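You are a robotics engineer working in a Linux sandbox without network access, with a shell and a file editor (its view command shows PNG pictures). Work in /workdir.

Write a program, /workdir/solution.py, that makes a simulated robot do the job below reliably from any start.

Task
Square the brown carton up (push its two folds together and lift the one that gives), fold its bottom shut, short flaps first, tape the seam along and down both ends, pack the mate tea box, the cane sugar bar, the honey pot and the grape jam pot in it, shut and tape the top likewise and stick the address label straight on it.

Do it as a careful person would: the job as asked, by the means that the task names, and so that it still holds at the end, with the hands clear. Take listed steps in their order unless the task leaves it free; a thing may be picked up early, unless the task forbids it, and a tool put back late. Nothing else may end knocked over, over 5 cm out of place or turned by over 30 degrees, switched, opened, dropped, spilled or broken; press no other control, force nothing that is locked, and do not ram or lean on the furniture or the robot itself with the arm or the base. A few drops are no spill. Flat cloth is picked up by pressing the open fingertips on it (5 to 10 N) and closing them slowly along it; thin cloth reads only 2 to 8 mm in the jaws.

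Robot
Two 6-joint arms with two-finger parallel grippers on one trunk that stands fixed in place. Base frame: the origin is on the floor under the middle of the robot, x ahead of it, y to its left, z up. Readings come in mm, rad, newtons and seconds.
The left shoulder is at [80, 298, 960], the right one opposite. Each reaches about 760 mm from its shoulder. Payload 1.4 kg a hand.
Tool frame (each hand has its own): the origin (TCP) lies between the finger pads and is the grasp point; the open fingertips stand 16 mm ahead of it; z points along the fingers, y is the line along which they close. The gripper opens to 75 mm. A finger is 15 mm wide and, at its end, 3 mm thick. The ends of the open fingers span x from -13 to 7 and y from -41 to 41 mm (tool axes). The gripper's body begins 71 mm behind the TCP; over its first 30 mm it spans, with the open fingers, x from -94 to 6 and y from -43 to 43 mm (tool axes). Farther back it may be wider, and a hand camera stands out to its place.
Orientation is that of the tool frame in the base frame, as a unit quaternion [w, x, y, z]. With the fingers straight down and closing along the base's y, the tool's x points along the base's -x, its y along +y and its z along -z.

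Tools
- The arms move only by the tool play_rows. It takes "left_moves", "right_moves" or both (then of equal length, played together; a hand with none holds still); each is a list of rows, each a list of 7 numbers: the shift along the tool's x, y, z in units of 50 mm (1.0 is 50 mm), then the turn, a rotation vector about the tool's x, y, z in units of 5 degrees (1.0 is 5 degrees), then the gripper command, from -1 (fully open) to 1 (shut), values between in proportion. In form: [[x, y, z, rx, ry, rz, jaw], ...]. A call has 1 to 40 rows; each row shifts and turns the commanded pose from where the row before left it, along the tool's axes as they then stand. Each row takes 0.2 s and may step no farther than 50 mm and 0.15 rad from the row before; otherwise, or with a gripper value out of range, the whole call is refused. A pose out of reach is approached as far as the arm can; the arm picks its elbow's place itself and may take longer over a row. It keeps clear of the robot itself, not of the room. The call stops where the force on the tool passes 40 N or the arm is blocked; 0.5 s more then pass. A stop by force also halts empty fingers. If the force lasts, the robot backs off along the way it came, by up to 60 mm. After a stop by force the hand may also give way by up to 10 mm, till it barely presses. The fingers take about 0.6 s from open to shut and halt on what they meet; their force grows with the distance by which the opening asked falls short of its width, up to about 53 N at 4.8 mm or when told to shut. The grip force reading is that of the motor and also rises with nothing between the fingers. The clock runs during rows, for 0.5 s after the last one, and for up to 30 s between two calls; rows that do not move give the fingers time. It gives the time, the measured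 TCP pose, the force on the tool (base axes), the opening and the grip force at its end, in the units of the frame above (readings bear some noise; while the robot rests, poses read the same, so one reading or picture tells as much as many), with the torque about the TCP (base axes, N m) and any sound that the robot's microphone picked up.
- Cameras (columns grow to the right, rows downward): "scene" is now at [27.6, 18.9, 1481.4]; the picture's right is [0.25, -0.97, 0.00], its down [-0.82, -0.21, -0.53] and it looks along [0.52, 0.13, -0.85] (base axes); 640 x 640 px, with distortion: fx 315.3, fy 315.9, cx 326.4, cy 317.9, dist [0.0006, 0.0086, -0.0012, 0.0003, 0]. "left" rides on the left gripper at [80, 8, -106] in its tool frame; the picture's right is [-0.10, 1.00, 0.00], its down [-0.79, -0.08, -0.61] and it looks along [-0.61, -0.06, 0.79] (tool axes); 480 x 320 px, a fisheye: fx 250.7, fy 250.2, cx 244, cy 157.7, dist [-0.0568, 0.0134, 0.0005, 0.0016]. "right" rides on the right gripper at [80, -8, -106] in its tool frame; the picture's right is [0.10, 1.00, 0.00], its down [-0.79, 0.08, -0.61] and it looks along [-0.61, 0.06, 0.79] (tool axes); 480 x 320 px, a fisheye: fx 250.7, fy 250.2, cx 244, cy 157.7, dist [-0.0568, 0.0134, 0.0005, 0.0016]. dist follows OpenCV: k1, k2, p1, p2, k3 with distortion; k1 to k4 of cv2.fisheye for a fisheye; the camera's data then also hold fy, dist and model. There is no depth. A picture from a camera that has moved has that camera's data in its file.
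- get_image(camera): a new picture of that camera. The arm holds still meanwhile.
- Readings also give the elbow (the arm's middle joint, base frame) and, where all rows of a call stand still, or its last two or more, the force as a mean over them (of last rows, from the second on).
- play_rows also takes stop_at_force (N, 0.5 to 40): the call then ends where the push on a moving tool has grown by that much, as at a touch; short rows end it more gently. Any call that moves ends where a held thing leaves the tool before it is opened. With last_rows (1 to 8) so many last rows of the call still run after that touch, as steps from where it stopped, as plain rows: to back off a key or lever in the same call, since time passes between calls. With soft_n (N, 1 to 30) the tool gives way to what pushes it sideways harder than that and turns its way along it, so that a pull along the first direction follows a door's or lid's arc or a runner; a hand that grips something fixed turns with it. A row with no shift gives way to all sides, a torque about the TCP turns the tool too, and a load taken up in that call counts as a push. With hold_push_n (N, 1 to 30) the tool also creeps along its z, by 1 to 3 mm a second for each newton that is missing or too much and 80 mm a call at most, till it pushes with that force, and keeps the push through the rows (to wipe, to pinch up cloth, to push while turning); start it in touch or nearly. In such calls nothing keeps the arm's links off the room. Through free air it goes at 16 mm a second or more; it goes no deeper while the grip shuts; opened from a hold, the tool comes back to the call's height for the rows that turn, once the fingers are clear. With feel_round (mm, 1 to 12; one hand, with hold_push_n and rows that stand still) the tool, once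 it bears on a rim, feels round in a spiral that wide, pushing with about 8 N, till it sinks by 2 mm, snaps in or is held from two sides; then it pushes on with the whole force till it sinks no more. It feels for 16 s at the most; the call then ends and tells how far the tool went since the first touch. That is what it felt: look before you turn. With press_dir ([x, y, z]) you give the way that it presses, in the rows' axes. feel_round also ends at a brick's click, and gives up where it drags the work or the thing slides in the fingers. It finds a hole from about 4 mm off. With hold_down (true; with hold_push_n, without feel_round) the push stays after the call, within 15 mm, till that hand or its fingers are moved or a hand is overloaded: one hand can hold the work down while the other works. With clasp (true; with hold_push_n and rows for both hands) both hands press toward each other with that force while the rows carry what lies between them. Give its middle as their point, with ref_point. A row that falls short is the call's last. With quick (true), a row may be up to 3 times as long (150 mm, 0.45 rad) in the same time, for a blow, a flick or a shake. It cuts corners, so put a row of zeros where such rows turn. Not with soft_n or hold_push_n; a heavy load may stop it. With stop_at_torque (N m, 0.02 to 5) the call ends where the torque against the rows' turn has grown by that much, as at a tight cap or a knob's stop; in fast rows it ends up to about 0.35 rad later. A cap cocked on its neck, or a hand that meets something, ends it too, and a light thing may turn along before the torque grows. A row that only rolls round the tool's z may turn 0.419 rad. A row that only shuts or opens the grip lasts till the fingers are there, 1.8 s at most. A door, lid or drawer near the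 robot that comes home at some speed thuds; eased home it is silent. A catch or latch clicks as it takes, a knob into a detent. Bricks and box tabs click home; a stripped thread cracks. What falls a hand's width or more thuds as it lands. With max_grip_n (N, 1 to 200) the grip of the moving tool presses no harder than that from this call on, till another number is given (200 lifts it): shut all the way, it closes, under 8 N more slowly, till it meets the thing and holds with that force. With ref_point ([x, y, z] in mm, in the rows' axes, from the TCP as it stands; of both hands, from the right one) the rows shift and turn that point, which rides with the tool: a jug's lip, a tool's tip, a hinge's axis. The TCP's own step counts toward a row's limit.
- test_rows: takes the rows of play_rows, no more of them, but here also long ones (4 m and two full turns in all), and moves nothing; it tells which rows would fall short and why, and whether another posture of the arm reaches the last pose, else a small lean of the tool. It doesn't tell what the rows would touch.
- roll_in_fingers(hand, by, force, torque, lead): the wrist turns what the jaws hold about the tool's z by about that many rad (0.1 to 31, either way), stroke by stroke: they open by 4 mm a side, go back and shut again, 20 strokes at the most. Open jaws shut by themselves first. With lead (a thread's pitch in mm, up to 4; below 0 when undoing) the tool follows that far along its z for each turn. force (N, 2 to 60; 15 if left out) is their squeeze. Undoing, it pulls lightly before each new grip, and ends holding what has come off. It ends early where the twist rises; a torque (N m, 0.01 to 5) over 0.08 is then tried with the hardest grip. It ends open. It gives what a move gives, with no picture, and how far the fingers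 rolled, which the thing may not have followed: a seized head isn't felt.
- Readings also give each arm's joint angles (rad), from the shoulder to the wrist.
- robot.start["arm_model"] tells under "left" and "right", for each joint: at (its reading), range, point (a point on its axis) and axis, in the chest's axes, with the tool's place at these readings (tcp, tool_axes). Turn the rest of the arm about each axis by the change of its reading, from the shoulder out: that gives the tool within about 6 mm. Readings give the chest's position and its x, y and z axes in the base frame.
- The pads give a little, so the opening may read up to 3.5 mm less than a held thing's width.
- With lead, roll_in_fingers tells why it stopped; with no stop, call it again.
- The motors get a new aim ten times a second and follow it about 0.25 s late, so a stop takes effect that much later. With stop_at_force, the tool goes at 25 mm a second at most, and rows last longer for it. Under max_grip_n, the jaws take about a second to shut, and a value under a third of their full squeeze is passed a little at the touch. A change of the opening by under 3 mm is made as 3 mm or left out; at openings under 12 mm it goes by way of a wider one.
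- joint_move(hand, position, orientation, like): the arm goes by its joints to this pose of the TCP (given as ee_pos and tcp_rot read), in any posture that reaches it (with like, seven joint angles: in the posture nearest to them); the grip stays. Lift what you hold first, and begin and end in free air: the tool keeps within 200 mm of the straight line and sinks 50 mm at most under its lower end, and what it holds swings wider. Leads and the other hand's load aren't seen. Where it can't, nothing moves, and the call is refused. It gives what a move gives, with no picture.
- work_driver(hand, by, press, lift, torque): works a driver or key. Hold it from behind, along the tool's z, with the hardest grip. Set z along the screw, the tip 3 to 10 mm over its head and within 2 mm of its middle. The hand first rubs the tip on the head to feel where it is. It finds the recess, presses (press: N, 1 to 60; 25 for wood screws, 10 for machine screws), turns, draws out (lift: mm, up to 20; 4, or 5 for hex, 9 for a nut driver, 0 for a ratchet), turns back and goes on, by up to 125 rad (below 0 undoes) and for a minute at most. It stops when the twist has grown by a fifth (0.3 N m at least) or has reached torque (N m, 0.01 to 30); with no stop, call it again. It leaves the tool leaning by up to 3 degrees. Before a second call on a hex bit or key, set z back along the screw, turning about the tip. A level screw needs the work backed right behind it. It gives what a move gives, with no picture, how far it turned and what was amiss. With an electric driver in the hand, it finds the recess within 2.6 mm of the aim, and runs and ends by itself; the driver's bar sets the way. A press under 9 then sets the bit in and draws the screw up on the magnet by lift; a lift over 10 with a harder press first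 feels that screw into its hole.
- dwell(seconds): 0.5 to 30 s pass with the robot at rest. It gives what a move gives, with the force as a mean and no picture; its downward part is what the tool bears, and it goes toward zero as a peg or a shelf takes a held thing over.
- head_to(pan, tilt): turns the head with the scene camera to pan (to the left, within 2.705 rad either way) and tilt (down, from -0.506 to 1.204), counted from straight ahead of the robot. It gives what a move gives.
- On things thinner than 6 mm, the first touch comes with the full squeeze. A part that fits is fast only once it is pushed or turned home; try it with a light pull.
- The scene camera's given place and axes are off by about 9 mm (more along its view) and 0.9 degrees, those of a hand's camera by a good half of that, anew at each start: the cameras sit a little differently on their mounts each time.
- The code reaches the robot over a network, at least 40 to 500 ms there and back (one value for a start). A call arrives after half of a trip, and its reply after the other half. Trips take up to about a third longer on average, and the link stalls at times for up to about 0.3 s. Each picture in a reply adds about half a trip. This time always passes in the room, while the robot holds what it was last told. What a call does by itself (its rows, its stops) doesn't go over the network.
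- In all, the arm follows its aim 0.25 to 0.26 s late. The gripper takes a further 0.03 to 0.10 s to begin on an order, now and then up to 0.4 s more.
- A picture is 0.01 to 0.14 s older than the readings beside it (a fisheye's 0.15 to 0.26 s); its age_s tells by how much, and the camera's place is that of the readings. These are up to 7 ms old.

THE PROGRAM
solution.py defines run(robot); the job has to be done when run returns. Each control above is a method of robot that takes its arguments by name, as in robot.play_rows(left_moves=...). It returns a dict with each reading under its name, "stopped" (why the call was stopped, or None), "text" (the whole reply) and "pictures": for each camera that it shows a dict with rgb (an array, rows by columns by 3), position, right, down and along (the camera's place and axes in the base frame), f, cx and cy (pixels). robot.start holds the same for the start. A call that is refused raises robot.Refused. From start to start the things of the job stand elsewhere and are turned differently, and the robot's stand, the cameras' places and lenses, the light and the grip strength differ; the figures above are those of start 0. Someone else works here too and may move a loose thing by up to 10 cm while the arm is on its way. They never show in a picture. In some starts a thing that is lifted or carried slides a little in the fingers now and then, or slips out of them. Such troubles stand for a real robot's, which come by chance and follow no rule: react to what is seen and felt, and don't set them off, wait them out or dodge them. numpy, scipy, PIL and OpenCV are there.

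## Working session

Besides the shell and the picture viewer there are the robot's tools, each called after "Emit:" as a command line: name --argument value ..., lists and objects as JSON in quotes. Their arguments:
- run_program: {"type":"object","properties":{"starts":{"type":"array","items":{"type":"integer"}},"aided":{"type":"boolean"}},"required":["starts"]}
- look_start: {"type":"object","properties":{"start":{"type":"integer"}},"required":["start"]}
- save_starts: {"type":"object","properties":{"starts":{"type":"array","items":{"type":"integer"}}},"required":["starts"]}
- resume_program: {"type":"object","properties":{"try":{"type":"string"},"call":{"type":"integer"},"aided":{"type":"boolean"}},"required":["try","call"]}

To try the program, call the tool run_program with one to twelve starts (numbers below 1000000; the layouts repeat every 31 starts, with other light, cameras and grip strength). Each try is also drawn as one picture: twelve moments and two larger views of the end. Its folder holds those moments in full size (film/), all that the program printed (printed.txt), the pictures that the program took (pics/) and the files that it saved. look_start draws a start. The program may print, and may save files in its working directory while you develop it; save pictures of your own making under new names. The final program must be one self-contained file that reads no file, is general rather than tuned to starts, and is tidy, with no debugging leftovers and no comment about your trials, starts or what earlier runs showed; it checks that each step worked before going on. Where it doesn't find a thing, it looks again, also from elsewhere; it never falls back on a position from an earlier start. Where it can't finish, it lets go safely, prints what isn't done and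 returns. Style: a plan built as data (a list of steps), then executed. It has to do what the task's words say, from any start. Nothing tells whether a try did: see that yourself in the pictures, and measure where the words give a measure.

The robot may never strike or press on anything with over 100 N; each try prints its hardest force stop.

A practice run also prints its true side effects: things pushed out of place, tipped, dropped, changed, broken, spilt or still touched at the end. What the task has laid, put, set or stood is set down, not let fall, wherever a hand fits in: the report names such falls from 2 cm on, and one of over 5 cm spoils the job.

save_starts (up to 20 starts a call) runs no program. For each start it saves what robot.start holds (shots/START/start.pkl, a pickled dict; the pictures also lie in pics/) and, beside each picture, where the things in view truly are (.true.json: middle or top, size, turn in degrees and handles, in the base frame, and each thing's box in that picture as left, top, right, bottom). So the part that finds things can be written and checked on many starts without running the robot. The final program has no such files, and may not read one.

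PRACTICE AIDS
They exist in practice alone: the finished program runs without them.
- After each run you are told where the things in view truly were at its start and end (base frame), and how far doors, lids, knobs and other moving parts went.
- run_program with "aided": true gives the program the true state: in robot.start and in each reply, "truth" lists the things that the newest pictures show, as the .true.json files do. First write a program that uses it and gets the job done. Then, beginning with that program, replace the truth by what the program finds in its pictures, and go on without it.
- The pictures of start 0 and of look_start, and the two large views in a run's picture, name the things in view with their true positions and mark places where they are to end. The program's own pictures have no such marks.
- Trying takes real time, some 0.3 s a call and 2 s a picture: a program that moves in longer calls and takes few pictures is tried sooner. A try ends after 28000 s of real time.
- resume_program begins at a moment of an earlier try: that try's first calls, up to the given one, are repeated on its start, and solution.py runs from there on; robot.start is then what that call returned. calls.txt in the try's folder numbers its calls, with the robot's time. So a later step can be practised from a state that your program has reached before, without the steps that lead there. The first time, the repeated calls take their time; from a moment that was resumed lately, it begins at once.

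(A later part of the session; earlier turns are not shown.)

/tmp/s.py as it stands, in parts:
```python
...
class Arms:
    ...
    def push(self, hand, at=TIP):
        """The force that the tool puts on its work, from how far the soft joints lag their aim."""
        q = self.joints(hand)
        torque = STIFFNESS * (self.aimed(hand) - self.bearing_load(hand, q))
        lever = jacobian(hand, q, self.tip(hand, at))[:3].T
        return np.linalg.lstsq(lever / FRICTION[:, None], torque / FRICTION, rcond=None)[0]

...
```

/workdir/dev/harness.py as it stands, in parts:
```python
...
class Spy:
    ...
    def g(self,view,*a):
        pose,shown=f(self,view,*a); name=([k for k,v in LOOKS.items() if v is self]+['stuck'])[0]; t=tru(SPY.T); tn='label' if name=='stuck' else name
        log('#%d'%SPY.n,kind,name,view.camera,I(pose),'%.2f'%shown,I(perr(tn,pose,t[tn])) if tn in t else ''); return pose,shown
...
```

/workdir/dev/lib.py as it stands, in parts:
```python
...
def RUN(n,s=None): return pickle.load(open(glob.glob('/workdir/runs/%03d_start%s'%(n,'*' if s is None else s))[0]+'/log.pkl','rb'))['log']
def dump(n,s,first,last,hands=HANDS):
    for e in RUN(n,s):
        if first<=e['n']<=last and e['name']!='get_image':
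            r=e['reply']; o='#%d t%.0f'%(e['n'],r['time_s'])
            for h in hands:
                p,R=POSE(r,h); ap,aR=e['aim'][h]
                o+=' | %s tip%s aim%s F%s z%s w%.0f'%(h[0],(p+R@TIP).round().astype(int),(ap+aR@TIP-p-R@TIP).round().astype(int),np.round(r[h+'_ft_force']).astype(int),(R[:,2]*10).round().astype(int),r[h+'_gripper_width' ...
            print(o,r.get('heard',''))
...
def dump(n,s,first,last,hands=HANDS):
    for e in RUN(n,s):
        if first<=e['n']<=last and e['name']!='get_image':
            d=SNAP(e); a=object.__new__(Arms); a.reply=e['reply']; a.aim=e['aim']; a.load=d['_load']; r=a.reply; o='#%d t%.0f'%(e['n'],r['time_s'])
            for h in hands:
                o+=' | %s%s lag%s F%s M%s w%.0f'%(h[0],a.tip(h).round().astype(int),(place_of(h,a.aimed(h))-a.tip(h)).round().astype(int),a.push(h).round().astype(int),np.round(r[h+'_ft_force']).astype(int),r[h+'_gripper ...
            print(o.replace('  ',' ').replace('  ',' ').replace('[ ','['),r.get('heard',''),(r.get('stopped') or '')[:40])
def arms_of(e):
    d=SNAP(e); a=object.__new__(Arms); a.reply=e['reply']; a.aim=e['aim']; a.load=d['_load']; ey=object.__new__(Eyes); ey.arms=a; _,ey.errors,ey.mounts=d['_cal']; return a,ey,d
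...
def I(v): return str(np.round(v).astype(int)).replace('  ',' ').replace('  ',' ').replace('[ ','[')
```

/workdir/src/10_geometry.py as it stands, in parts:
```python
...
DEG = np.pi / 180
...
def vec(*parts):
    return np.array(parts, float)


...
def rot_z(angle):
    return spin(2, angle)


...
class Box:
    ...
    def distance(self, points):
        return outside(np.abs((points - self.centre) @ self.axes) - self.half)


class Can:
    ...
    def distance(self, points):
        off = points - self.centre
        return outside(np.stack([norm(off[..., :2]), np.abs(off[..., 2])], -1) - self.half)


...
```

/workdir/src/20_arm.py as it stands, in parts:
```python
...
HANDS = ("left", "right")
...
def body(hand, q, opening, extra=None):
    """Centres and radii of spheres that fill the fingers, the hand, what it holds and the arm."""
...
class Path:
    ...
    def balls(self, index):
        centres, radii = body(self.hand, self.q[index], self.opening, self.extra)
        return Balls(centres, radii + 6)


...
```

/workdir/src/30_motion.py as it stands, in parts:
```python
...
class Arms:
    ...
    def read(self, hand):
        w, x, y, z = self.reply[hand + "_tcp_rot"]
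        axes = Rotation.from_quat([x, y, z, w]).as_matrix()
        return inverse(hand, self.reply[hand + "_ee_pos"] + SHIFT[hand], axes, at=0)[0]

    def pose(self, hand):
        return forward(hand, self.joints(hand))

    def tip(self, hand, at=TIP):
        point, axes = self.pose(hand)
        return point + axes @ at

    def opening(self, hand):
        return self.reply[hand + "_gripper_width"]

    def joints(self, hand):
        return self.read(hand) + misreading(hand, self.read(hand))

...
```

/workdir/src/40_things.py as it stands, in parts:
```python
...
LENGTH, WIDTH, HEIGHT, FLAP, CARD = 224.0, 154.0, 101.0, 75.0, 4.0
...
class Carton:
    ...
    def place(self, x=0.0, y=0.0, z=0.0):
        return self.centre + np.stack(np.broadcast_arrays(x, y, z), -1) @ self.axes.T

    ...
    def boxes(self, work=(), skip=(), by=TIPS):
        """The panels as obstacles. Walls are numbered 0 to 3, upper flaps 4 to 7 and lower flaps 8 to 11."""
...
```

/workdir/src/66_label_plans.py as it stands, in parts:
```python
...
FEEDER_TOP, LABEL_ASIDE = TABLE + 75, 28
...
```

```bash
cd /workdir; grep "LOOK\|TROUBLE\|== " runs/117_start146/out.txt | awk -F'#' '{split($2,a," "); if ((a[1]>=170&&a[1]<=225)||a[1]>=455) print}' | cut -c1-170 | head -24; cat > /tmp/a.py <<'EOF'
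exec(open('/workdir/dev/lib.py').read())
def rel(n,s,first,last,hands=HANDS):
    L=RUN(n,s); c=None
    for e in L:
        if first<=e['n']<=last and e['name']!='get_image':
            a,ey,d=arms_of(e); c=c or d['carton']; r=a.reply; o='#%d'%e['n']
            for h in hands:
                o+=' | %s%s F%s w%.1f'%(h[0],I((a.tip(h)-c.place(0,0,HEIGHT/2))@c.axes),I(a.push(h)@c.axes),r[h+'_gripper_width'])
            print(o,r.get('heard',''),(r.get('stopped') or '')[:40])
rel(117,146,464,484)
print()
rel(117,146,487,503)
print()
rel(117,140,425,450)
EOF
OMP_NUM_THREADS=1 python3 /tmp/a.py; grep "== " runs/117_start140/out.txt | tail -12
```

```text
#175 LOOK 466/0.96 466/0.96 C[455 -11 868] yaw -62 up [ 0  0 57] corner 85 U[-3  1 -3  1] L[0 0 0 0] ERR [-2  3  1] -1 1 [-2  1 -2  2] 
== #175 true_up done t=324 cpu 8
#183 LOOK 424/0.95 418/0.95 C[451  -9 868] yaw -62 up [ 0  0 57] corner 88 U[72 75 -5 -1] L[0 0 0 0] ERR [-2  2  1] -0 0 [ 0  0 -3  1] 
== #183 fold_short_flaps done t=361 cpu 6
#203 LOOK 331/0.78 343/0.96 C[455 -15 868] yaw -59 up [ 0  0 57] corner 91 U[82 74 33  1] L[0 0 0 0] ERR [-4  2  1] 1 -0 [ -2 -13  -1   2] 
#203 TROUBLE fold the bottom shut: a long flap stands open [('succeeds', 2755), ('fold_long_flaps', 2144)]
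#204 LOOK 347/0.96 C[455 -15 868] yaw -59 up [ 0  0 57] corner 91 U[82 73 33  1] L[0 0 0 0] ERR [-4  2  1] 1 -0 [ -2 -14  -1   2] 
== #205 take_stock_again done t=433 cpu 3
#222 LOOK 310/0.94 303/0.91 C[457 -16 868] yaw -60 up [ 0  0 57] corner 91 U[87 81 36 47] L[0 0 0 0] ERR [-2  2  1] -0 0 [ 0 -6  0 -1] 
== #222 fold_long_flaps done t=495 cpu 7
#456 LOOK 297/0.94 C[418 -15 792] yaw -52 up [ 0  0 57] corner 90 U[-5 -1 -4 -2] L[90 90 90 90] ERR [-4  1  0] 0 -0 [-4  1 -3  0] 
== #456 pack done t=964 cpu 4
#464 LOOK 276/0.93 273/0.93 C[418 -16 792] yaw -52 up [ 0  0 57] corner 90 U[62 66 -4 -2] L[90 90 90 90] ERR [ 0 -3  0] -3 -0 [ 0  0 -2  0] 
== #464 fold_short_flaps done t=995 cpu 9
#484 LOOK 221/0.94 159/0.60 C[424 -20 792] yaw -47 up [ 0  0 57] corner 90 U[85 78 31 -1] L[90 90 90 90] ERR [-18  22   0] 19 -0 [ 0 -6 -1  0] 
#484 TROUBLE fold the top shut: a long flap stands open [('succeeds', 2755), ('fold_long_flaps', 2144)]
#485 LOOK 227/0.94 C[424 -20 792] yaw -47 up [ 0  0 57] corner 90 U[85 80 31 -1] L[90 90 90 90] ERR [-18  22   0] 19 -0 [ 0 -5 -1  1] 
== #486 take_stock_again done t=1069 cpu 6
#503 LOOK 221/0.93 225/0.93 C[426 -22 792] yaw -47 up [ 0  0 57] corner 90 U[85 76 34 -1] L[90 90 90 90] ERR [-18  23   0] 19 -0 [ 0 -9  0  1] 
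#503 TROUBLE fold the top shut: a long flap stands open [('succeeds', 2755), ('fold_long_flaps', 2144)]
#504 LOOK 227/0.93 C[425 -22 792] yaw -47 up [ 0  0 57] corner 90 U[85 75 34 -1] L[90 90 90 90] ERR [-18  23   0] 19 -0 [  0 -11   0   1] 
== #505 take_stock_again done t=1136 cpu 8
#522 LOOK 223/0.93 227/0.93 C[425 -23 792] yaw -48 up [ 0  0 57] corner 90 U[85 75 34 -1] L[90 90 90 90] ERR [-3  1  1] -0 -0 [ -1 -11   0   0] 
#522 TROUBLE fold the top shut: a long flap stands open [('succeeds', 2755), ('fold_long_flaps', 2144)]
#465 | l[-118 81 96] F[1 0 -1] w43.8 | r[240 -384 188] F[0 0 0] w44.5  
#466 | l[-95 78 52] F[1 0 -2] w43.8 | r[240 -384 188] F[0 0 0] w44.5  
#467 | l[-95 79 51] F[1 0 -1] w2.6 | r[240 -384 188] F[0 0 0] w44.5  
#468 | l[-95 79 51] F[1 0 -1] w2.6 | r[-62 -1 105] F[-1 1 0] w10.2  
#469 | l[-95 79 51] F[1 0 -1] w2.6 | r[-60 -11 -9] F[0 -2 -2] w10.2  
#470 | l[-96 48 40] F[-2 -1 -3] w3.8 | r[-61 -19 -7] F[-2 1 -4] w10.6  
#471 | l[-95 44 37] F[-2 -1 -3] w2.6 | r[-62 -29 101] F[-1 0 -1] w10.2  
#472 | l[-94 38 31] F[-3 -2 -3] w2.6 | r[-62 -29 100] F[0 0 -1] w10.2  
#473 | l[-94 38 30] F[-3 -2 -3] w2.6 | r[1 -114 65] F[0 3 -3] w0.0  
#474 | l[-94 38 30] F[-3 -2 -3] w2.6 | r[1 -95 63] F[0 3 -2] w0.0  
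#475 | l[-95 38 30] F[-3 -1 -4] w2.6 | r[-2 1 34] F[0 8 -17] w0.0  
#476 | l[-89 28 22] F[-4 -2 -2] w2.6 | r[2 -15 13] F[0 5 -13] w0.0  
#477 | l[-90 42 43] F[-2 0 -1] w2.6 | r[1 -15 13] F[0 5 -13] w0.0  
#478 | l[-91 41 40] F[-2 0 0] w2.6 | r[2 -39 120] F[0 1 0] w0.0  
#479 | l[-92 41 39] F[-1 -1 1] w2.6 | r[2 -39 119] F[0 1 0] w0.0  
#480 | l[-92 41 39] F[-1 -1 1] w25.6 | r[2 -39 120] F[0 1 0] w0.0  
#481 | l[-122 14 85] F[-2 -1 1] w25.6 | r[2 -39 120] F[0 1 0] w0.0  
#482 | l[-122 14 85] F[-2 -1 1] w25.6 | r[237 -390 189] F[1 1 -2] w0.0  
#483 | l[-458 160 186] F[0 -1 1] w25.6 | r[237 -389 189] F[1 1 -2] w0.0  

#487 | l[-120 26 85] F[5 2 -3] w43.8 | r[195 -410 190] F[1 0 -2] w0.0  
#488 | l[-97 52 43] F[2 1 -2] w43.8 | r[195 -410 190] F[1 0 -2] w0.0  
#489 | l[-97 53 44] F[2 1 -2] w2.6 | r[195 -410 190] F[1 0 -2] w0.0  
#490 | l[-97 42 35] F[0 1 -6] w2.6 | r[195 -410 190] F[1 0 -2] w0.0  
#491 | l[-96 37 30] F[-1 0 -5] w2.6 | r[195 -410 190] F[1 0 -2] w0.0  
#492 | l[-96 37 30] F[-1 0 -5] w2.6 | r[3 -117 63] F[0 4 -3] w0.0  
#493 | l[-96 37 30] F[-1 0 -5] w2.6 | r[2 -95 65] F[0 4 -4] w0.0  
#494 | l[-96 38 29] F[-1 0 -5] w2.6 | r[-1 -7 27] F[1 9 -17] w0.0  
#495 | l[-95 30 17] F[-3 -1 -1] w2.6 | r[0 -7 25] F[1 8 -16] w0.0  
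#496 | l[-94 45 38] F[-3 -1 1] w2.6 | r[0 -7 25] F[1 8 -16] w0.0  
#497 | l[-94 45 38] F[-3 -1 1] w2.6 | r[1 -39 120] F[0 1 0] w0.0  
#498 | l[-95 45 38] F[-1 0 0] w2.6 | r[1 -39 119] F[0 1 0] w0.0  
#499 | l[-94 45 38] F[0 0 0] w25.6 | r[1 -39 119] F[0 1 0] w0.0  
#500 | l[-125 20 83] F[-2 -1 1] w25.6 | r[1 -39 120] F[0 1 0] w0.0  
#501 | l[-126 20 83] F[-3 -1 2] w25.6 | r[195 -406 188] F[0 0 -1] w0.0  
#502 | l[-447 197 186] F[0 0 1] w25.6 | r[194 -406 189] F[1 0 -1] w0.0  

#425 | l[-431 287 186] F[0 0 0] w25.5 | r[74 -426 184] F[-1 -1 2] w39.5  
#428 | l[-431 287 186] F[0 0 0] w25.5 | r[322 -411 -27] F[1 0 1] w55.6  
#429 | l[-431 287 186] F[0 0 0] w25.5 | r[324 -411 -89] F[0 0 0] w55.6  
#430 | l[-431 287 186] F[0 0 0] w25.5 | r[324 -412 -90] F[0 0 0] w21.7  
#431 | l[-431 287 186] F[0 0 0] w25.5 | r[324 -408 -33] F[0 -1 3] w21.7  
#432 | l[-79 9 101] F[1 0 -1] w74.9 | r[324 -409 -32] F[-1 -1 2] w21.7  
#433 | l[-77 7 73] F[1 0 -1] w74.9 | r[324 -409 -32] F[-1 -1 2] w21.7  
#434 | l[-78 8 70] F[1 0 -2] w74.9 | r[324 -409 -32] F[-1 -1 2] w21.7  
#435 | l[-80 9 66] F[1 0 -1] w74.9 | r[324 -409 -32] F[-1 -1 2] w21.7  
#436 | l[-80 11 66] F[0 0 0] w74.9 | r[324 -409 -32] F[-1 -1 2] w21.7  
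#437 | l[-80 11 66] F[0 0 0] w74.9 | r[324 -409 -32] F[-1 -1 2] w21.7  
#438 | l[-78 8 60] F[1 0 -2] w74.9 | r[324 -409 -32] F[0 -1 2] w21.7  
#439 | l[-78 0 54] F[2 -1 -3] w74.9 | r[324 -409 -32] F[0 -1 2] w21.7  
#440 | l[-77 2 46] F[1 -1 -4] w74.9 | r[324 -409 -32] F[0 -1 2] w21.7  
#441 | l[-77 2 38] F[2 -1 -6] w71.0 | r[325 -409 -32] F[0 -1 2] w21.7  
#442 | l[-77 0 31] F[2 -1 -9] w64.0 | r[325 -409 -32] F[0 -1 2] w21.7  
#443 | l[-77 0 20] F[2 0 -11] w57.0 | r[325 -409 -32] F[0 -1 2] w21.7  
#444 | l[-77 0 6] F[2 0 -12] w51.4 | r[325 -409 -32] F[0 -1 2] w21.7  
#445 | l[-77 -1 4] F[2 0 -14] w51.4 | r[325 -409 -32] F[0 -1 2] w21.7  
#447 | l[-77 -1 4] F[2 0 -14] w51.4 | r[174 25 233] F[-1 -3 0] w21.7  
#449 | l[-77 -1 4] F[2 0 -14] w51.4 | r[180 24 145] F[0 -2 0] w21.7  
#450 | l[-77 -1 4] F[2 0 -14] w51.4 | r[146 25 136] F[-1 -1 -1] w21.7  
== #318 pack done t=713 cpu 4
== #353 pack done t=771 cpu 6
== #388 pack done t=822 cpu 5
== #396 fold_short_flaps done t=853 cpu 4
== #416 fold_long_flaps done t=925 cpu 4
== #426 turn_for_taping done t=949 cpu 5
== #431 ready_gun done t=964 cpu 0
== #491 tape_seam done t=1087 cpu 7
== #497 put_gun_aside done t=1099 cpu 0
== #514 put_gun_back done t=1126 cpu 1
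== #566 stick_label done t=1193 cpu 2
== #608 smooth_label done t=1285 cpu 3
```

```bash
cd /workdir; grep " lab0\|find label\|HELD\|SHORT" runs/117_start132/out.txt | sed -n '2,60p' | cut -c1-110 | awk 'NR<16 || NR%3==0'; echo; tail -n 22 runs/117_start134/out.txt | cut -c1-150
```

```text
#31 find label scene [564 161   0] 0.90 [-1  1  0]
#495 find label scene [563 161   0] 0.89 [-2  1  0]
#594 find label scene [564 161   0] 0.90 [-1  1  0]
#607 lab0 [-34  18] yaw 10 tilt 33 z[20 77] C[478 -32] 142 | l[-37  33  66] F[1 0 0]
#608 HELD -0.7 0.68
#610 lab0 [-34  18] yaw 10 tilt 33 z[20 77] C[478 -32] 142 | l[-37  33  65] F[1 0 0]
#612 lab0 [-32  18] yaw 10 tilt 33 z[2 58] C[478 -32] 142 | l[-37  32  47] F[2 -1  0]
#615 lab0 [-30  17] yaw 10 tilt 21 z[0 38] C[478 -32] 142 | l[-40  32  26] F[2  0 -1]
#617 lab0 [-32  17] yaw 10 tilt 12 z[0 24] C[478 -32] 142 | l[-43  32  12] F[1  0 -1]
#620 lab0 [-32  18] yaw 10 tilt 4 z[0 20] C[478 -32] 142 | l[-44  34   8] F[-1  0  0]
#626 lab0 [-31  17] yaw 9 tilt 1 z[0 16] C[476 -31] 143 | l[-46  33   3] F[-1  0 -1]
#629 lab0 [-31  17] yaw 9 tilt 0 z[0 16] C[476 -31] 143 | l[-46  32   3] F[-1  0 -1] | r[35 27 18] F[0  0 -1]
#631 lab0 [-31  17] yaw 9 tilt 0 z[0 16] C[476 -31] 143 | l[-46  32   3] F[-1  0 -1] | r[32 24 -6] F[0  0 -7]
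#634 lab0 [-32  18] yaw 9 tilt 0 z[0 0] C[476 -31] 143 | l[-96  32  59] F[-1  0  0] | r[33 24 -5] F[0  0 -7]
#644 lab0 [-32  18] yaw 9 tilt 0 z[0 0] C[476 -31] 143 | l[6 25 19] F[1  0 -1] | r[92 -60  -7] F[ 0   0 -10]
#650 lab0 [-32  18] yaw 9 tilt 0 z[0 0] C[476 -31] 143 | l[-20  21  -6] F[0  0 -6] | r[92 -60  -7] F[ 0   0 -1
#656 lab0 [-32  18] yaw 9 tilt 0 z[0 0] C[476 -31] 143 | l[-37  17  11] F[0 0 1] | r[92 -60  -7] F[ 0   0 -10]
#662 lab0 [-32  18] yaw 9 tilt 0 z[0 0] C[476 -31] 143 | l[-82  10  -5] F[0  0 -6] | r[92 -60  -7] F[ 0   0 -1
#668 lab0 [-32  18] yaw 9 tilt 0 z[0 1] C[476 -31] 143 | l[-81  11  12] F[-1  0  2] | r[91 -60  -7] F[ 0   0 -
#674 lab0 [-32  18] yaw 9 tilt 0 z[0 0] C[476 -31] 143 | l[0 46 -6] F[1  0 -6] | r[91 -60  -7] F[ 0   0 -10]

#528 HELD -2.1 0.65
#530 lab0 [-5 22] yaw 1 tilt 35 z[15 75] C[452 -41] 143 | r[-39  20  67] F[1 1 0]
#534 lab0 [-4 23] yaw 1 tilt 33 z[0 56] C[452 -41] 143 | r[-40  21  48] F[2 2 1]
#538 lab0 [-1 25] yaw 1 tilt 20 z[0 37] C[452 -41] 143 | r[-43  22  29] F[2 2 0]
#544 lab0 [-1 22] yaw 0 tilt 7 z[0 22] C[452 -41] 143 | r[-44  20  14] F[1 1 0]
#548 lab0 [0 23] yaw 0 tilt 0 z[0 17] C[450 -41] 143 | r[-45  20   8] F[0  1 -1]
#554 lab0 [0 23] yaw 0 tilt 1 z[0 17] C[450 -41] 143 | r[-46  20   8] F[0  1 -2]
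#557 lab0 [-1 22] yaw 0 tilt 0 z[0 17] C[450 -41] 143 | l[35 30 17] F[1 0 0] | r[-46  20   8] F[0  1 -2]
#559 lab0 [-1 22] yaw 0 tilt 0 z[0 17] C[450 -41] 143 | l[29 30 -5] F[0  0 -7] | r[-46  20   8] F[0  1 -2]
#561 SHORT right row 17 (row 17: the arm would meet the other arm; short by 4.0 mm and 0.0 rad)
#561 TROUBLE stick the label on: a pose was out of reach [('stick_label', 2521), ('_p', 2786), ('play', 470), ('send', 507)]
#567 SHORT right row 4 (row 4: the arm would meet the other arm; short by 9.0 mm and 0.0 rad)
== #570 free_hands done t=1284 cpu 0
#571 LOOK FAILED 104/0.24 104/0.24 85/0.12 55/-0.11 C[450 -40 792] yaw 143 up [ 0  0 57] corner 90 U[90 90 90 90] L[90 90 90 90]
#571 TROUBLE stick the label on: the carton is not to be seen as it should stand [('take_stock_again', 2597), ('look_at_carton', 1875), ('_c', 2718), 
#572 LOOK FAILED 104/0.24 104/0.24 86/0.12 55/-0.11 C[450 -40 792] yaw 143 up [ 0  0 57] corner 90 U[90 90 90 90] L[90 90 90 90]
#572 TROUBLE stick the label on: the carton is not to be seen as it should stand [('take_stock_again', 2597), ('look_at_carton', 1875), ('_c', 2718), 
#573 LOOK FAILED 104/0.24 104/0.24 85/0.11 56/-0.11 C[450 -40 792] yaw 143 up [ 0  0 57] corner 90 U[90 90 90 90] L[90 90 90 90]
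#573 TROUBLE stick the label on: the carton is not to be seen as it should stand [('take_stock_again', 2597), ('look_at_carton', 1875), ('_c', 2718), 
#574 LOOK FAILED 104/0.24 104/0.24 86/0.12 55/-0.11 C[450 -40 792] yaw 143 up [ 0  0 57] corner 90 U[90 90 90 90] L[90 90 90 90]
#574 TROUBLE stick the label on: the carton is not to be seen as it should stand [('take_stock_again', 2597), ('look_at_carton', 1875), ('_c', 2718), 
GAVE UP stick the label on
```

```bash
cd /workdir; grep "LOOK\|MOVED\|== \|TROUBLE" runs/117_start132/out.txt | tail -16 | cut -c1-150; sed -n '/^def fit_held_label/,/^$/p' src/50_vision.py | head -30; sed -n '285,374p' src/50_vision.py; sed -n '/def carton/,$p' src/55_eyes.py
```

```text
#483 TROUBLE tape the top: stopped in row 7 (right hand): the held thing left the tool; the commanded pose is now the measured one [('travel', 558), (
== #493 free_hands done t=1129 cpu 0
#494 LOOK 175/0.97 C[451 -23 792] yaw -28 up [ 0  0 57] corner 90 U[90 90 51 53] L[90 90 90 90] ERR [-1 -2  0] -0 -1 [2 3 0 0] 
== #495 take_stock_again done t=1129 cpu 3
== #515 ready_gun done t=1168 cpu 1
#527 LOOK 63/0.94 C[449 -22 792] yaw -28 up [ 0  0 57] corner 90 U[92 92 90 84] L[90 90 90 90] ERR [-4 -1  0] 1 -1 [ 2  2  0 -7] l[-79   1  53] F[ 3  
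#570 LOOK 127/0.97 C[450 -22 792] yaw -28 up [ 0  0 57] corner 90 U[92 92 83 82] L[90 90 90 90] ERR [-3 -1  0] 1 -1 [ 2  2 -7 -9] 
== #571 tape_seam done t=1285 cpu 8
== #577 put_gun_aside done t=1298 cpu 0
== #593 put_gun_back done t=1325 cpu 1
#596 MOVED cane sugar bar [491. -73. 765.] -> [499. -80. 765.] 0 since 595
#596 MOVED grape jam pot [434.  25. 770.] -> [449.  21. 770.] 0 since 595
#601 MOVED cane sugar bar [499. -80. 765.] -> [505. -87. 765.] 0 since 600
#601 MOVED grape jam pot [449.  21. 770.] -> [463.  17. 770.] 0 since 600
== #639 stick_label done t=1395 cpu 2
== #681 smooth_label done t=1488 cpu 3
def fit_held_label(view, middle, yaw):
    """How far the label that droops from the fingers is turned from this yaw, and how much of its outline shows.



def in_sight(eye, points, boxes):
    """Which of the points no panel hides."""
    seen = np.ones(len(points), bool)
    for box in boxes:
        start, way = (points - box.centre) @ box.axes, unit(eye - points) @ box.axes
        far = -start[:, 0] / np.where(abs(way[:, 0]) > 1e-6, way[:, 0], 1e-6)
        seen &= (far < 5) | (np.abs(start + way * far[:, None]) > box.half + 2)[:, 1:].any(1)
    return seen


def silhouette(view, boxes):
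    mask = np.zeros(view.rgb.shape[:2], np.uint8)
    for corners in view.project(panel_corners(boxes)):
        cv2.fillConvexPoly(mask, np.rint(corners * 16).astype(np.int32), 1, shift=4)
    return mask


def fit_carton(view, expected):
    """Fits the carton's place, corner and upper flaps; gives the evidence, how much of it looks like card, and the fit."""
    upright, prone = np.abs(expected.axes[2, :0:-1]) > 0.7
    firm = expected.is_taped()
    cover = np.nan_to_num(likeness(view.tones, "card") - likeness(view.tones, "table") - likeness(view.tones, "white") / 2)
    shades = view.tones * np.float32((3, 2, 1.5))

    def state(numbers):
        x, y, turn, corner, *upper = numbers
        height = TABLE + CARD / 2 + np.sin(corner * DEG) * WIDTH / 2 if prone else expected.centre[2]
        return expected.but(centre=vec(x, y, height), axes=rot_z(turn) @ expected.axes, corner=corner, upper=upper)

    def best_shift(numbers):
        carton = state(numbers)
        mask = silhouette(view, carton.boxes())
        left, top, wide, high = cv2.boundingRect(mask)
        window = np.pad(cover, 45)[top:top + high + 90, left:left + wide + 90]
        _, score, _, at = cv2.minMaxLoc(cv2.matchTemplate(window, np.float32(mask[top:top + high, left:left + wide]), cv2.TM_CCORR))
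        return score, np.r_[view.at_height(view.project(carton.centre) + at - 45, carton.centre[2])[:2], numbers[2:]]

    def evidence(numbers):
        boxes = state(numbers).boxes()
        edges = panel_edges(boxes)
        at, out = across(view, edges[in_sight(view.position, edges[:, 0], boxes)])
        crowd = np.exp(-((at[:, None] - at) ** 2).sum(-1) / 12).sum(1)
        strength = np.minimum(steps_found(shades, at, out, 1)[1], 0.45) - 0.22
        surprise = 3 * np.minimum(np.abs(numbers[4:] - expected.upper) / 25, 1).sum()
        return (strength / crowd).sum() * 2 + (cover * silhouette(view, boxes)).sum() / 25 - surprise

    def scan(numbers, index, values):
        return max((np.r_[numbers[:index], value, numbers[index + 1:]] for value in values), key=evidence)

    def visible(numbers):
        boxes = state(numbers).boxes()
        return in_sight(view.position, panel_edges(boxes)[:, 0], boxes)

    def settled(numbers, reaches):
        return refine(lambda numbers: [(view, shades, panel_edges(state(numbers).boxes()))], numbers,
                      [8, 8, 5, 0.1 if firm else 5] + [8 if upright else 0.5] * 4, reaches, visible)[0]

    numbers = vec(*expected.centre[:2], 0, expected.corner, *expected.upper)
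    corners = np.r_[2, 15:121:12] - numbers[3] if prone else np.arange(-30, 31, 10)
    for turns, corners in ((range(-40, 41, 8), corners), (range(-6, 7, 2), np.arange(-6, 7, 3))):
        corners = [90] if firm else numbers[3] + corners
        numbers = max((best_shift(np.r_[numbers[:2], numbers[2] + turn, max(2, corner), numbers[4:]])
                       for turn in turns for corner in corners), key=lambda option: option[0])[1]
    numbers = settled(numbers, (5, 3))
    for index in range(4, 8) if upright else ():
        numbers = scan(numbers, index, range(-16, 101, 4))
    numbers = settled(numbers, (4, 3, 2))
    carton = state(np.r_[numbers[:3], max(2, numbers[3]), numbers[4:]])
    inside = view.tones[silhouette(view, carton.boxes()) > 0]
    return evidence(numbers), 1 - np.nanmean(likeness(inside, "table") + likeness(inside, "white")) * 4, carton




def fit_held_label(view, middle, yaw):
    """How far the label that droops from the fingers is turned from this yaw, and how much of its outline shows.

    `middle` is the point of its middle line at which it is held."""
    def model(numbers):
        turn, roll, slope, droop = numbers[3:]
        slopes = (slope + droop * np.linspace(-0.07, 0.93, 8)) * DEG
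        spine = np.cumsum([vec(0, 0, 0), *(vec(np.cos(a), 0, -np.sin(a)) * 114 / 8 for a in slopes)], axis=0)
        corners = np.vstack([spine + Y * 38, spine[::-1] - Y * 38]) - spine[1]
        return [(view, image, rim(middle + numbers[:3] + corners @ (rot_z(yaw + turn) @ rot_x(roll)).T, 6.5))]

    image = likeness(view.tones, "white")
    numbers, trust = refine(model, vec(0, 0, 0, 0, 0, 18, 18), (6, 6, 3, 8, 2.5, 1.5, 3), (8, 5, 3, 2))
    return numbers[3], trust.mean()
    def carton(self, guesses):
        """The carton as the likeliest of the guesses has it, about where that stands or else where most card shows."""
        view = self.look()
        middle = LOOKS["flat"].spots(view, *WORK_AREA)[0][0]
        elsewhere = [guess.but(centre=vec(*middle, guess.centre[2]), axes=rot_z(turn) @ guess.axes)
                     for guess in guesses for turn in (0, 65, -65)]
        for tries in (guesses, elsewhere):
            _, shown, carton = max((fit_carton(view, guess) for guess in tries), key=lambda fit: fit[0])
            if shown > 0.6:
                return carton
        raise Trouble("the carton is not to be seen as it should stand")
```

```bash
cd /workdir; cat > /tmp/a.py <<'EOF'
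exec(open('/workdir/dev/lib.py').read())
for e in RUN(117,134):
    if e['n'] in (559,561):
        a,ey,d=arms_of(e); c,r=body('right',a.joints('right'),10); b=a.balls('left'); g=b.distance(c)-r; print(e['n'],g.min(),g.argmin(),I(c[g.argmin()]),I(a.joints('left')/DEG),I(a.joints('right')/DEG))
print('130')
for e in RUN(117,130):
    if e['name']=='play_rows' and (578<=e['n']<=593 or 640<=e['n']<=650 or 753<=e['n']<=763):
        a,ey,d=arms_of(e); p=d['poses']['label']; r=e['reply']
        print(e['n'],I((a.tip('left')-vec(*p[:2],FEEDER_TOP-1))@rot_z(p[2])),I(a.push('left')),r['left_gripper_width'],I(a.joints('left')/DEG))
print('137'); dump(117,137,88,94)
EOF
OMP_NUM_THREADS=1 python3 /tmp/a.py; grep "find label" runs/117_start130/out.txt | tail -7; grep -B6 -A3 "#93 TROUBLE" runs/117_start137/out.txt | cut -c1-170;  grep -B3 "TROUBLE" runs/117_start138/out.txt | cut -c1-120
```

```text
559 41.33989201085271 21 [369 6 898] [-43 50 62 54 -1 92] [60 36 114 -16 -56 -36]
561 8.097202811729943 43 [249 142 1019] [-43 50 62 54 -1 91] [67 32 106 5 -59 -26]
130
579 [-97 3 16] [4 0 -1] 23.9 [13 50 130 -78 -11 -87]
580 [-67 1 10] [5 0 -1] 23.9 [12 53 122 -73 -11 -87]
581 [-66 -1 -1] [4 0 -1] 23.9 [11 55 121 -73 -10 -88]
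582 [-65 2 1] [6 -1 -1] 23.9 [12 55 121 -74 -10 -88]
583 [-64 -1 2] [4 0 -1] 23.9 [11 55 121 -74 -10 -88]
584 [-44 -1 7] [2 0 -1] 23.9 [11 56 116 -70 -9 -88]
585 [-41 2 6] [2 0 -1] 23.9 [11 56 115 -69 -10 -88]
586 [-41 0 6] [2 0 -1] 23.9 [11 57 115 -71 -9 -88]
587 [-41 0 6] [2 0 -2] 23.9 [11 57 115 -71 -9 -88]
588 [-41 0 5] [1 0 -2] 23.8 [11 57 115 -70 -10 -88]
589 [-46 -1 -7] [3 0 -1] 0.0 [11 57 115 -69 -10 -88]
590 [-82 0 73] [-1 0 0] 0.0 [12 38 129 -65 -10 -88]
591 [-276 -303 134] [3 -2 -1] 0.0 [-35 3 151 -46 8 -92]
592 [-272 -307 101] [3 -2 -1] 0.0 [-35 13 152 -56 8 -92]
640 [-44 1 6] [4 0 -1] 23.9 [11 56 115 -70 -10 -88]
641 [-41 1 6] [4 0 -1] 23.9 [11 56 115 -70 -10 -88]
642 [-41 1 6] [5 0 -2] 23.9 [11 57 115 -70 -10 -88]
643 [-40 1 5] [2 0 -2] 23.9 [11 57 115 -70 -9 -88]
644 [-41 1 6] [1 0 -2] 23.8 [11 57 115 -70 -9 -88]
645 [-45 1 -3] [3 -1 -1] 0.0 [11 57 115 -69 -9 -88]
646 [-83 0 72] [0 0 0] 0.0 [12 38 129 -65 -10 -88]
647 [-277 -303 136] [5 -4 -2] 0.0 [-35 3 151 -46 8 -92]
648 [-273 -307 102] [5 -4 -1] 0.0 [-35 12 152 -56 8 -92]
650 [-272 -306 97] [5 -4 -2] 0.0 [-35 14 152 -58 8 -92]
753 [-97 4 18] [3 0 0] 23.9 [13 49 130 -77 -11 -87]
754 [-66 2 8] [5 -1 -1] 23.9 [12 54 122 -73 -10 -88]
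755 [-65 0 1] [4 0 -1] 23.9 [11 55 121 -74 -10 -88]
756 [-45 1 4] [4 0 -1] 23.9 [11 56 116 -70 -10 -88]
757 [-43 1 2] [4 -1 -1] 23.9 [11 57 115 -70 -9 -88]
758 [-42 0 1] [3 0 -1] 23.9 [11 57 115 -69 -9 -88]
759 [-42 0 -1] [3 0 -1] 0.2 [11 57 115 -69 -9 -88]
760 [-81 2 73] [-1 0 0] 0.2 [12 38 129 -65 -10 -88]
761 [-276 -305 137] [2 -2 0] 0.2 [-36 3 151 -45 8 -92]
762 [-271 -308 102] [1 -1 0] 0.2 [-36 13 151 -56 8 -92]
137
#88 t169 | l[261 448 1034] lag[0 0 0] F[0 0 0] M[0 0 0] w75 | r[260 -442 1029] lag[0 2 1] F[0 0 1] M[2 0 2] w64  
#89 t173 | l[618 125 828] lag[3 -5 -6] F[4 -1 -4] M[2 -1 0] w0 | r[260 -442 1029] lag[0 2 1] F[0 0 1] M[1 0 1] w64  
#90 t175 | l[620 122 761] lag[1 -1 -3] F[2 0 -2] M[0 -1 1] w0 | r[260 -442 1029] lag[0 2 1] F[0 0 1] M[1 -1 0] w64  
#91 t176 | l[621 122 758] lag[1 -2 -1] F[1 0 -1] M[-3 2 2] w0 | r[260 -442 1029] lag[0 2 1] F[0 0 1] M[0 1 1] w64  
#92 t179 | l[614 124 735] lag[-6 1 -14] F[5 -1 -5] M[-1 1 3] w0 | r[260 -442 1029] lag[0 2 1] F[0 0 1] M[1 0 0] w64  
#93 t181 | l[633 102 740] lag[21 -114 -25] F[36 -23 -54] M[0 0 1] w0 | r[260 -442 1029] lag[0 2 1] F[0 0 1] M[0 0 -1] w64  stopped in row 7 (left hand): the force 
#94 t182 | l[629 103 736] lag[4 -1 4] F[0 0 0] M[0 0 0] w0 | r[260 -442 1029] lag[0 0 0] F[0 0 0] M[0 1 0] w64  
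#578 find label scene [691 333   1] 0.94 [-4  5  0]
#634 find label scene [691 333   1] 0.93 [-4  5  0]
#635 find label scene [691 333   1] 0.93 [-4  5  0]
#694 find label scene [691 333   1] 0.93 [-4  5  0]
#695 find label scene [691 333   1] 0.94 [-4  5  0]
#751 find label scene [691 333   1] 0.94 [-4  5  0]
#752 find label scene [691 333   1] 0.93 [-4  5  0]
#68 confirm jam right [497 -241    0] 1.00 [-1 -2  0]
#70 confirm jam right [497 -241    0] 1.00 [-1 -2  0]
#82 MOVED grape jam pot [ 511. -367.  795.] -> [ 513. -367.  773.] 1 since 81
#83 MOVED grape jam pot [ 513. -367.  773.] -> [ 508. -366.  766.] 1 since 82
== #87 clear_away done t=163 cpu 9
#93 STOP stopped in row 7 (left hand): the force on the tool passed its limit at 40 N (the readings are from after the stop); the commanded pose is now the measured one
#93 TROUBLE square the carton up: stopped in row 7 (left hand): the force on the tool passed its limit at 40 N (the readings are from after the stop); the commanded pose 
== #98 free_hands done t=190 cpu 0
#99 LOOK 293/0.96 293/0.96 C[474 -40 745] yaw 2 up [  2 -57   0] corner 2 U[0 0 0 0] L[0 0 0 0] ERR [ 1 -1  7] 0 0 [0 0 0 0] 
#100 find tea scene [384 538 136] 0.88 [0  0 -1]
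#388 MOVED honey pot [ 457. -322.  763.] -> [ 497. -353.  763.] 0 since 387
#389 MOVED honey pot [ 497. -353.  763.] -> [ 510. -363.  763.] 0 since 388
#389 confirm honey right [459 -317    0] 0.19 [-51  46   0]
#389 TROUBLE pack the honey: the honey is not where it was [('pack', 2744), ('pack', 2463), ('take_goods', 2409), ('conf
--
#396 find honey scene [522 -377    0] 0.90 [-4 -2  0]
#398 confirm honey right [526 -374    0] 0.35 [0 1 0]
#400 confirm honey right [525 -376    0] 0.06 [-1 -1  0]
#400 TROUBLE pack the honey: the honey is not where it was [('pack', 2744), ('pack', 2463), ('take_goods', 2409), ('conf
```

```bash
cd /workdir; cat > /tmp/a.py <<'EOF'
exec(open('/workdir/dev/lib.py').read())
for e in RUN(117,132):
    if 594<=e['n']<=604 and e['name']=='play_rows':
        a,ey,d=arms_of(e); c,r=body('left',a.joints('left'),a.opening('left')); g=np.min([b.distance(c)-r for b in d['carton'].boxes()],0); i=g.argmin()
        print(e['n'],I(a.tip('left')),g.min().round(),i,I(c[i]),I(a.push('left')),a.opening('left'),I(a.pose('left')[1][:,2]*10),I(a.pose('left')[1][:,0]*10))
for e in RUN(117,137):
    if e['n'] in (92,93) or 101<=e['n']<=125 and e['name']=='play_rows':
        a,ey,d=arms_of(e); print(e['n'],[(I(a.tip(h)),I(a.pose(h)[1][:,2]*100),I(a.push(h))) for h in HANDS if a.tip(h)[2]<770])
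EOF
OMP_NUM_THREADS=1 python3 /tmp/a.py; grep -h -B1 "TROUBLE.*long flap" runs/11[67]_*/out.txt | grep LOOK | cut -c1-110 | head -4
```

```text
595 [466 166 823] 25.0 23 [359 118 864] [0 0 0] 23.9 [9 -3 -3] [2 10 -1]
596 [499 163 823] 1.0 22 [381 115 833] [3 0 -2] 23.9 [9 -3 -3] [2 10 -1]
597 [498 166 814] 4.0 22 [380 117 826] [3 0 -1] 23.9 [9 -3 -4] [2 10 -1]
598 [498 166 814] 4.0 22 [380 118 826] [2 0 0] 23.9 [9 -3 -4] [2 10 -1]
599 [498 166 813] 4.0 22 [379 117 824] [2 0 -1] 23.9 [9 -3 -3] [2 10 -1]
600 [498 168 813] 5.0 22 [380 119 825] [1 0 0] 23.9 [9 -3 -3] [2 10 -1]
601 [517 166 814] 5.0 22 [399 117 826] [6 -1 -2] 23.9 [9 -3 -3] [2 10 -1]
602 [520 166 813] 7.0 22 [402 118 825] [4 0 -1] 23.9 [9 -3 -3] [3 10 -1]
603 [522 165 816] 8.0 22 [403 117 827] [3 -1 -2] 0.2 [9 -3 -3] [3 10 -1]
604 [481 165 885] 47.0 22 [362 117 896] [0 0 0] 0.2 [9 -3 -3] [2 10 -1]
92 [('[614 124 735]', '[68 7 -73]', '[5 -1 -5]')]
93 [('[633 102 740]', '[69 4 -72]', '[36 -23 -54]')]
101 []
102 [('[551 107 761]', '[50 2 -86]', '[1 0 -1]')]
103 [('[549 109 758]', '[50 2 -87]', '[1 0 0]')]
104 [('[543 110 738]', '[48 2 -88]', '[2 0 -3]')]
105 [('[577 14 737]', '[45 -8 -89]', '[3 -3 -5]')]
106 []
107 []
110 []
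111 [('[617 -258 761]', '[25 -8 -97]', '[0 0 -1]')]
112 [('[616 -257 757]', '[24 -8 -97]', '[0 0 0]')]
113 [('[612 -258 736]', '[23 -8 -97]', '[0 0 -2]')]
114 [('[476 -261 738]', '[24 -17 -96]', '[-2 0 0]')]
115 []
116 []
118 []
119 []
120 []
121 [('[305 102 760]', '[17 -39 -91]', '[1 -1 -3]'), ('[556 -213 761]', '[3 54 -84]', '[0 1 -1]')]
122 [('[305 102 758]', '[17 -39 -91]', '[1 -1 -2]'), ('[554 -212 756]', '[2 54 -84]', '[0 0 0]')]
123 [('[299 107 742]', '[15 -38 -91]', '[5 -4 -14]'), ('[554 -212 740]', '[2 53 -85]', '[0 0 -2]')]
124 [('[299 106 742]', '[15 -38 -91]', '[5 -4 -11]'), ('[542 -200 741]', '[3 55 -84]', '[-2 3 -3]')]
125 [('[300 105 742]', '[15 -38 -91]', '[7 -7 -11]'), ('[533 -190 741]', '[-1 55 -83]', '[-3 5 -2]')]
#191 LOOK 334/0.97 268/0.71 C[458 -17 868] yaw -59 up [ 0  0 57] corner 90 U[83 82 33  0] L[0 0 0 0] ERR [-1 -
#465 LOOK 154/0.95 153/0.95 C[455 -56 792] yaw -58 up [ 0  0 57] corner 90 U[85 81 34 -1] L[90 90 90 90] ERR [
#203 LOOK 331/0.78 343/0.96 C[455 -15 868] yaw -59 up [ 0  0 57] corner 91 U[82 74 33  1] L[0 0 0 0] ERR [-4  
#484 LOOK 221/0.94 159/0.60 C[424 -20 792] yaw -47 up [ 0  0 57] corner 90 U[85 78 31 -1] L[90 90 90 90] ERR [
```

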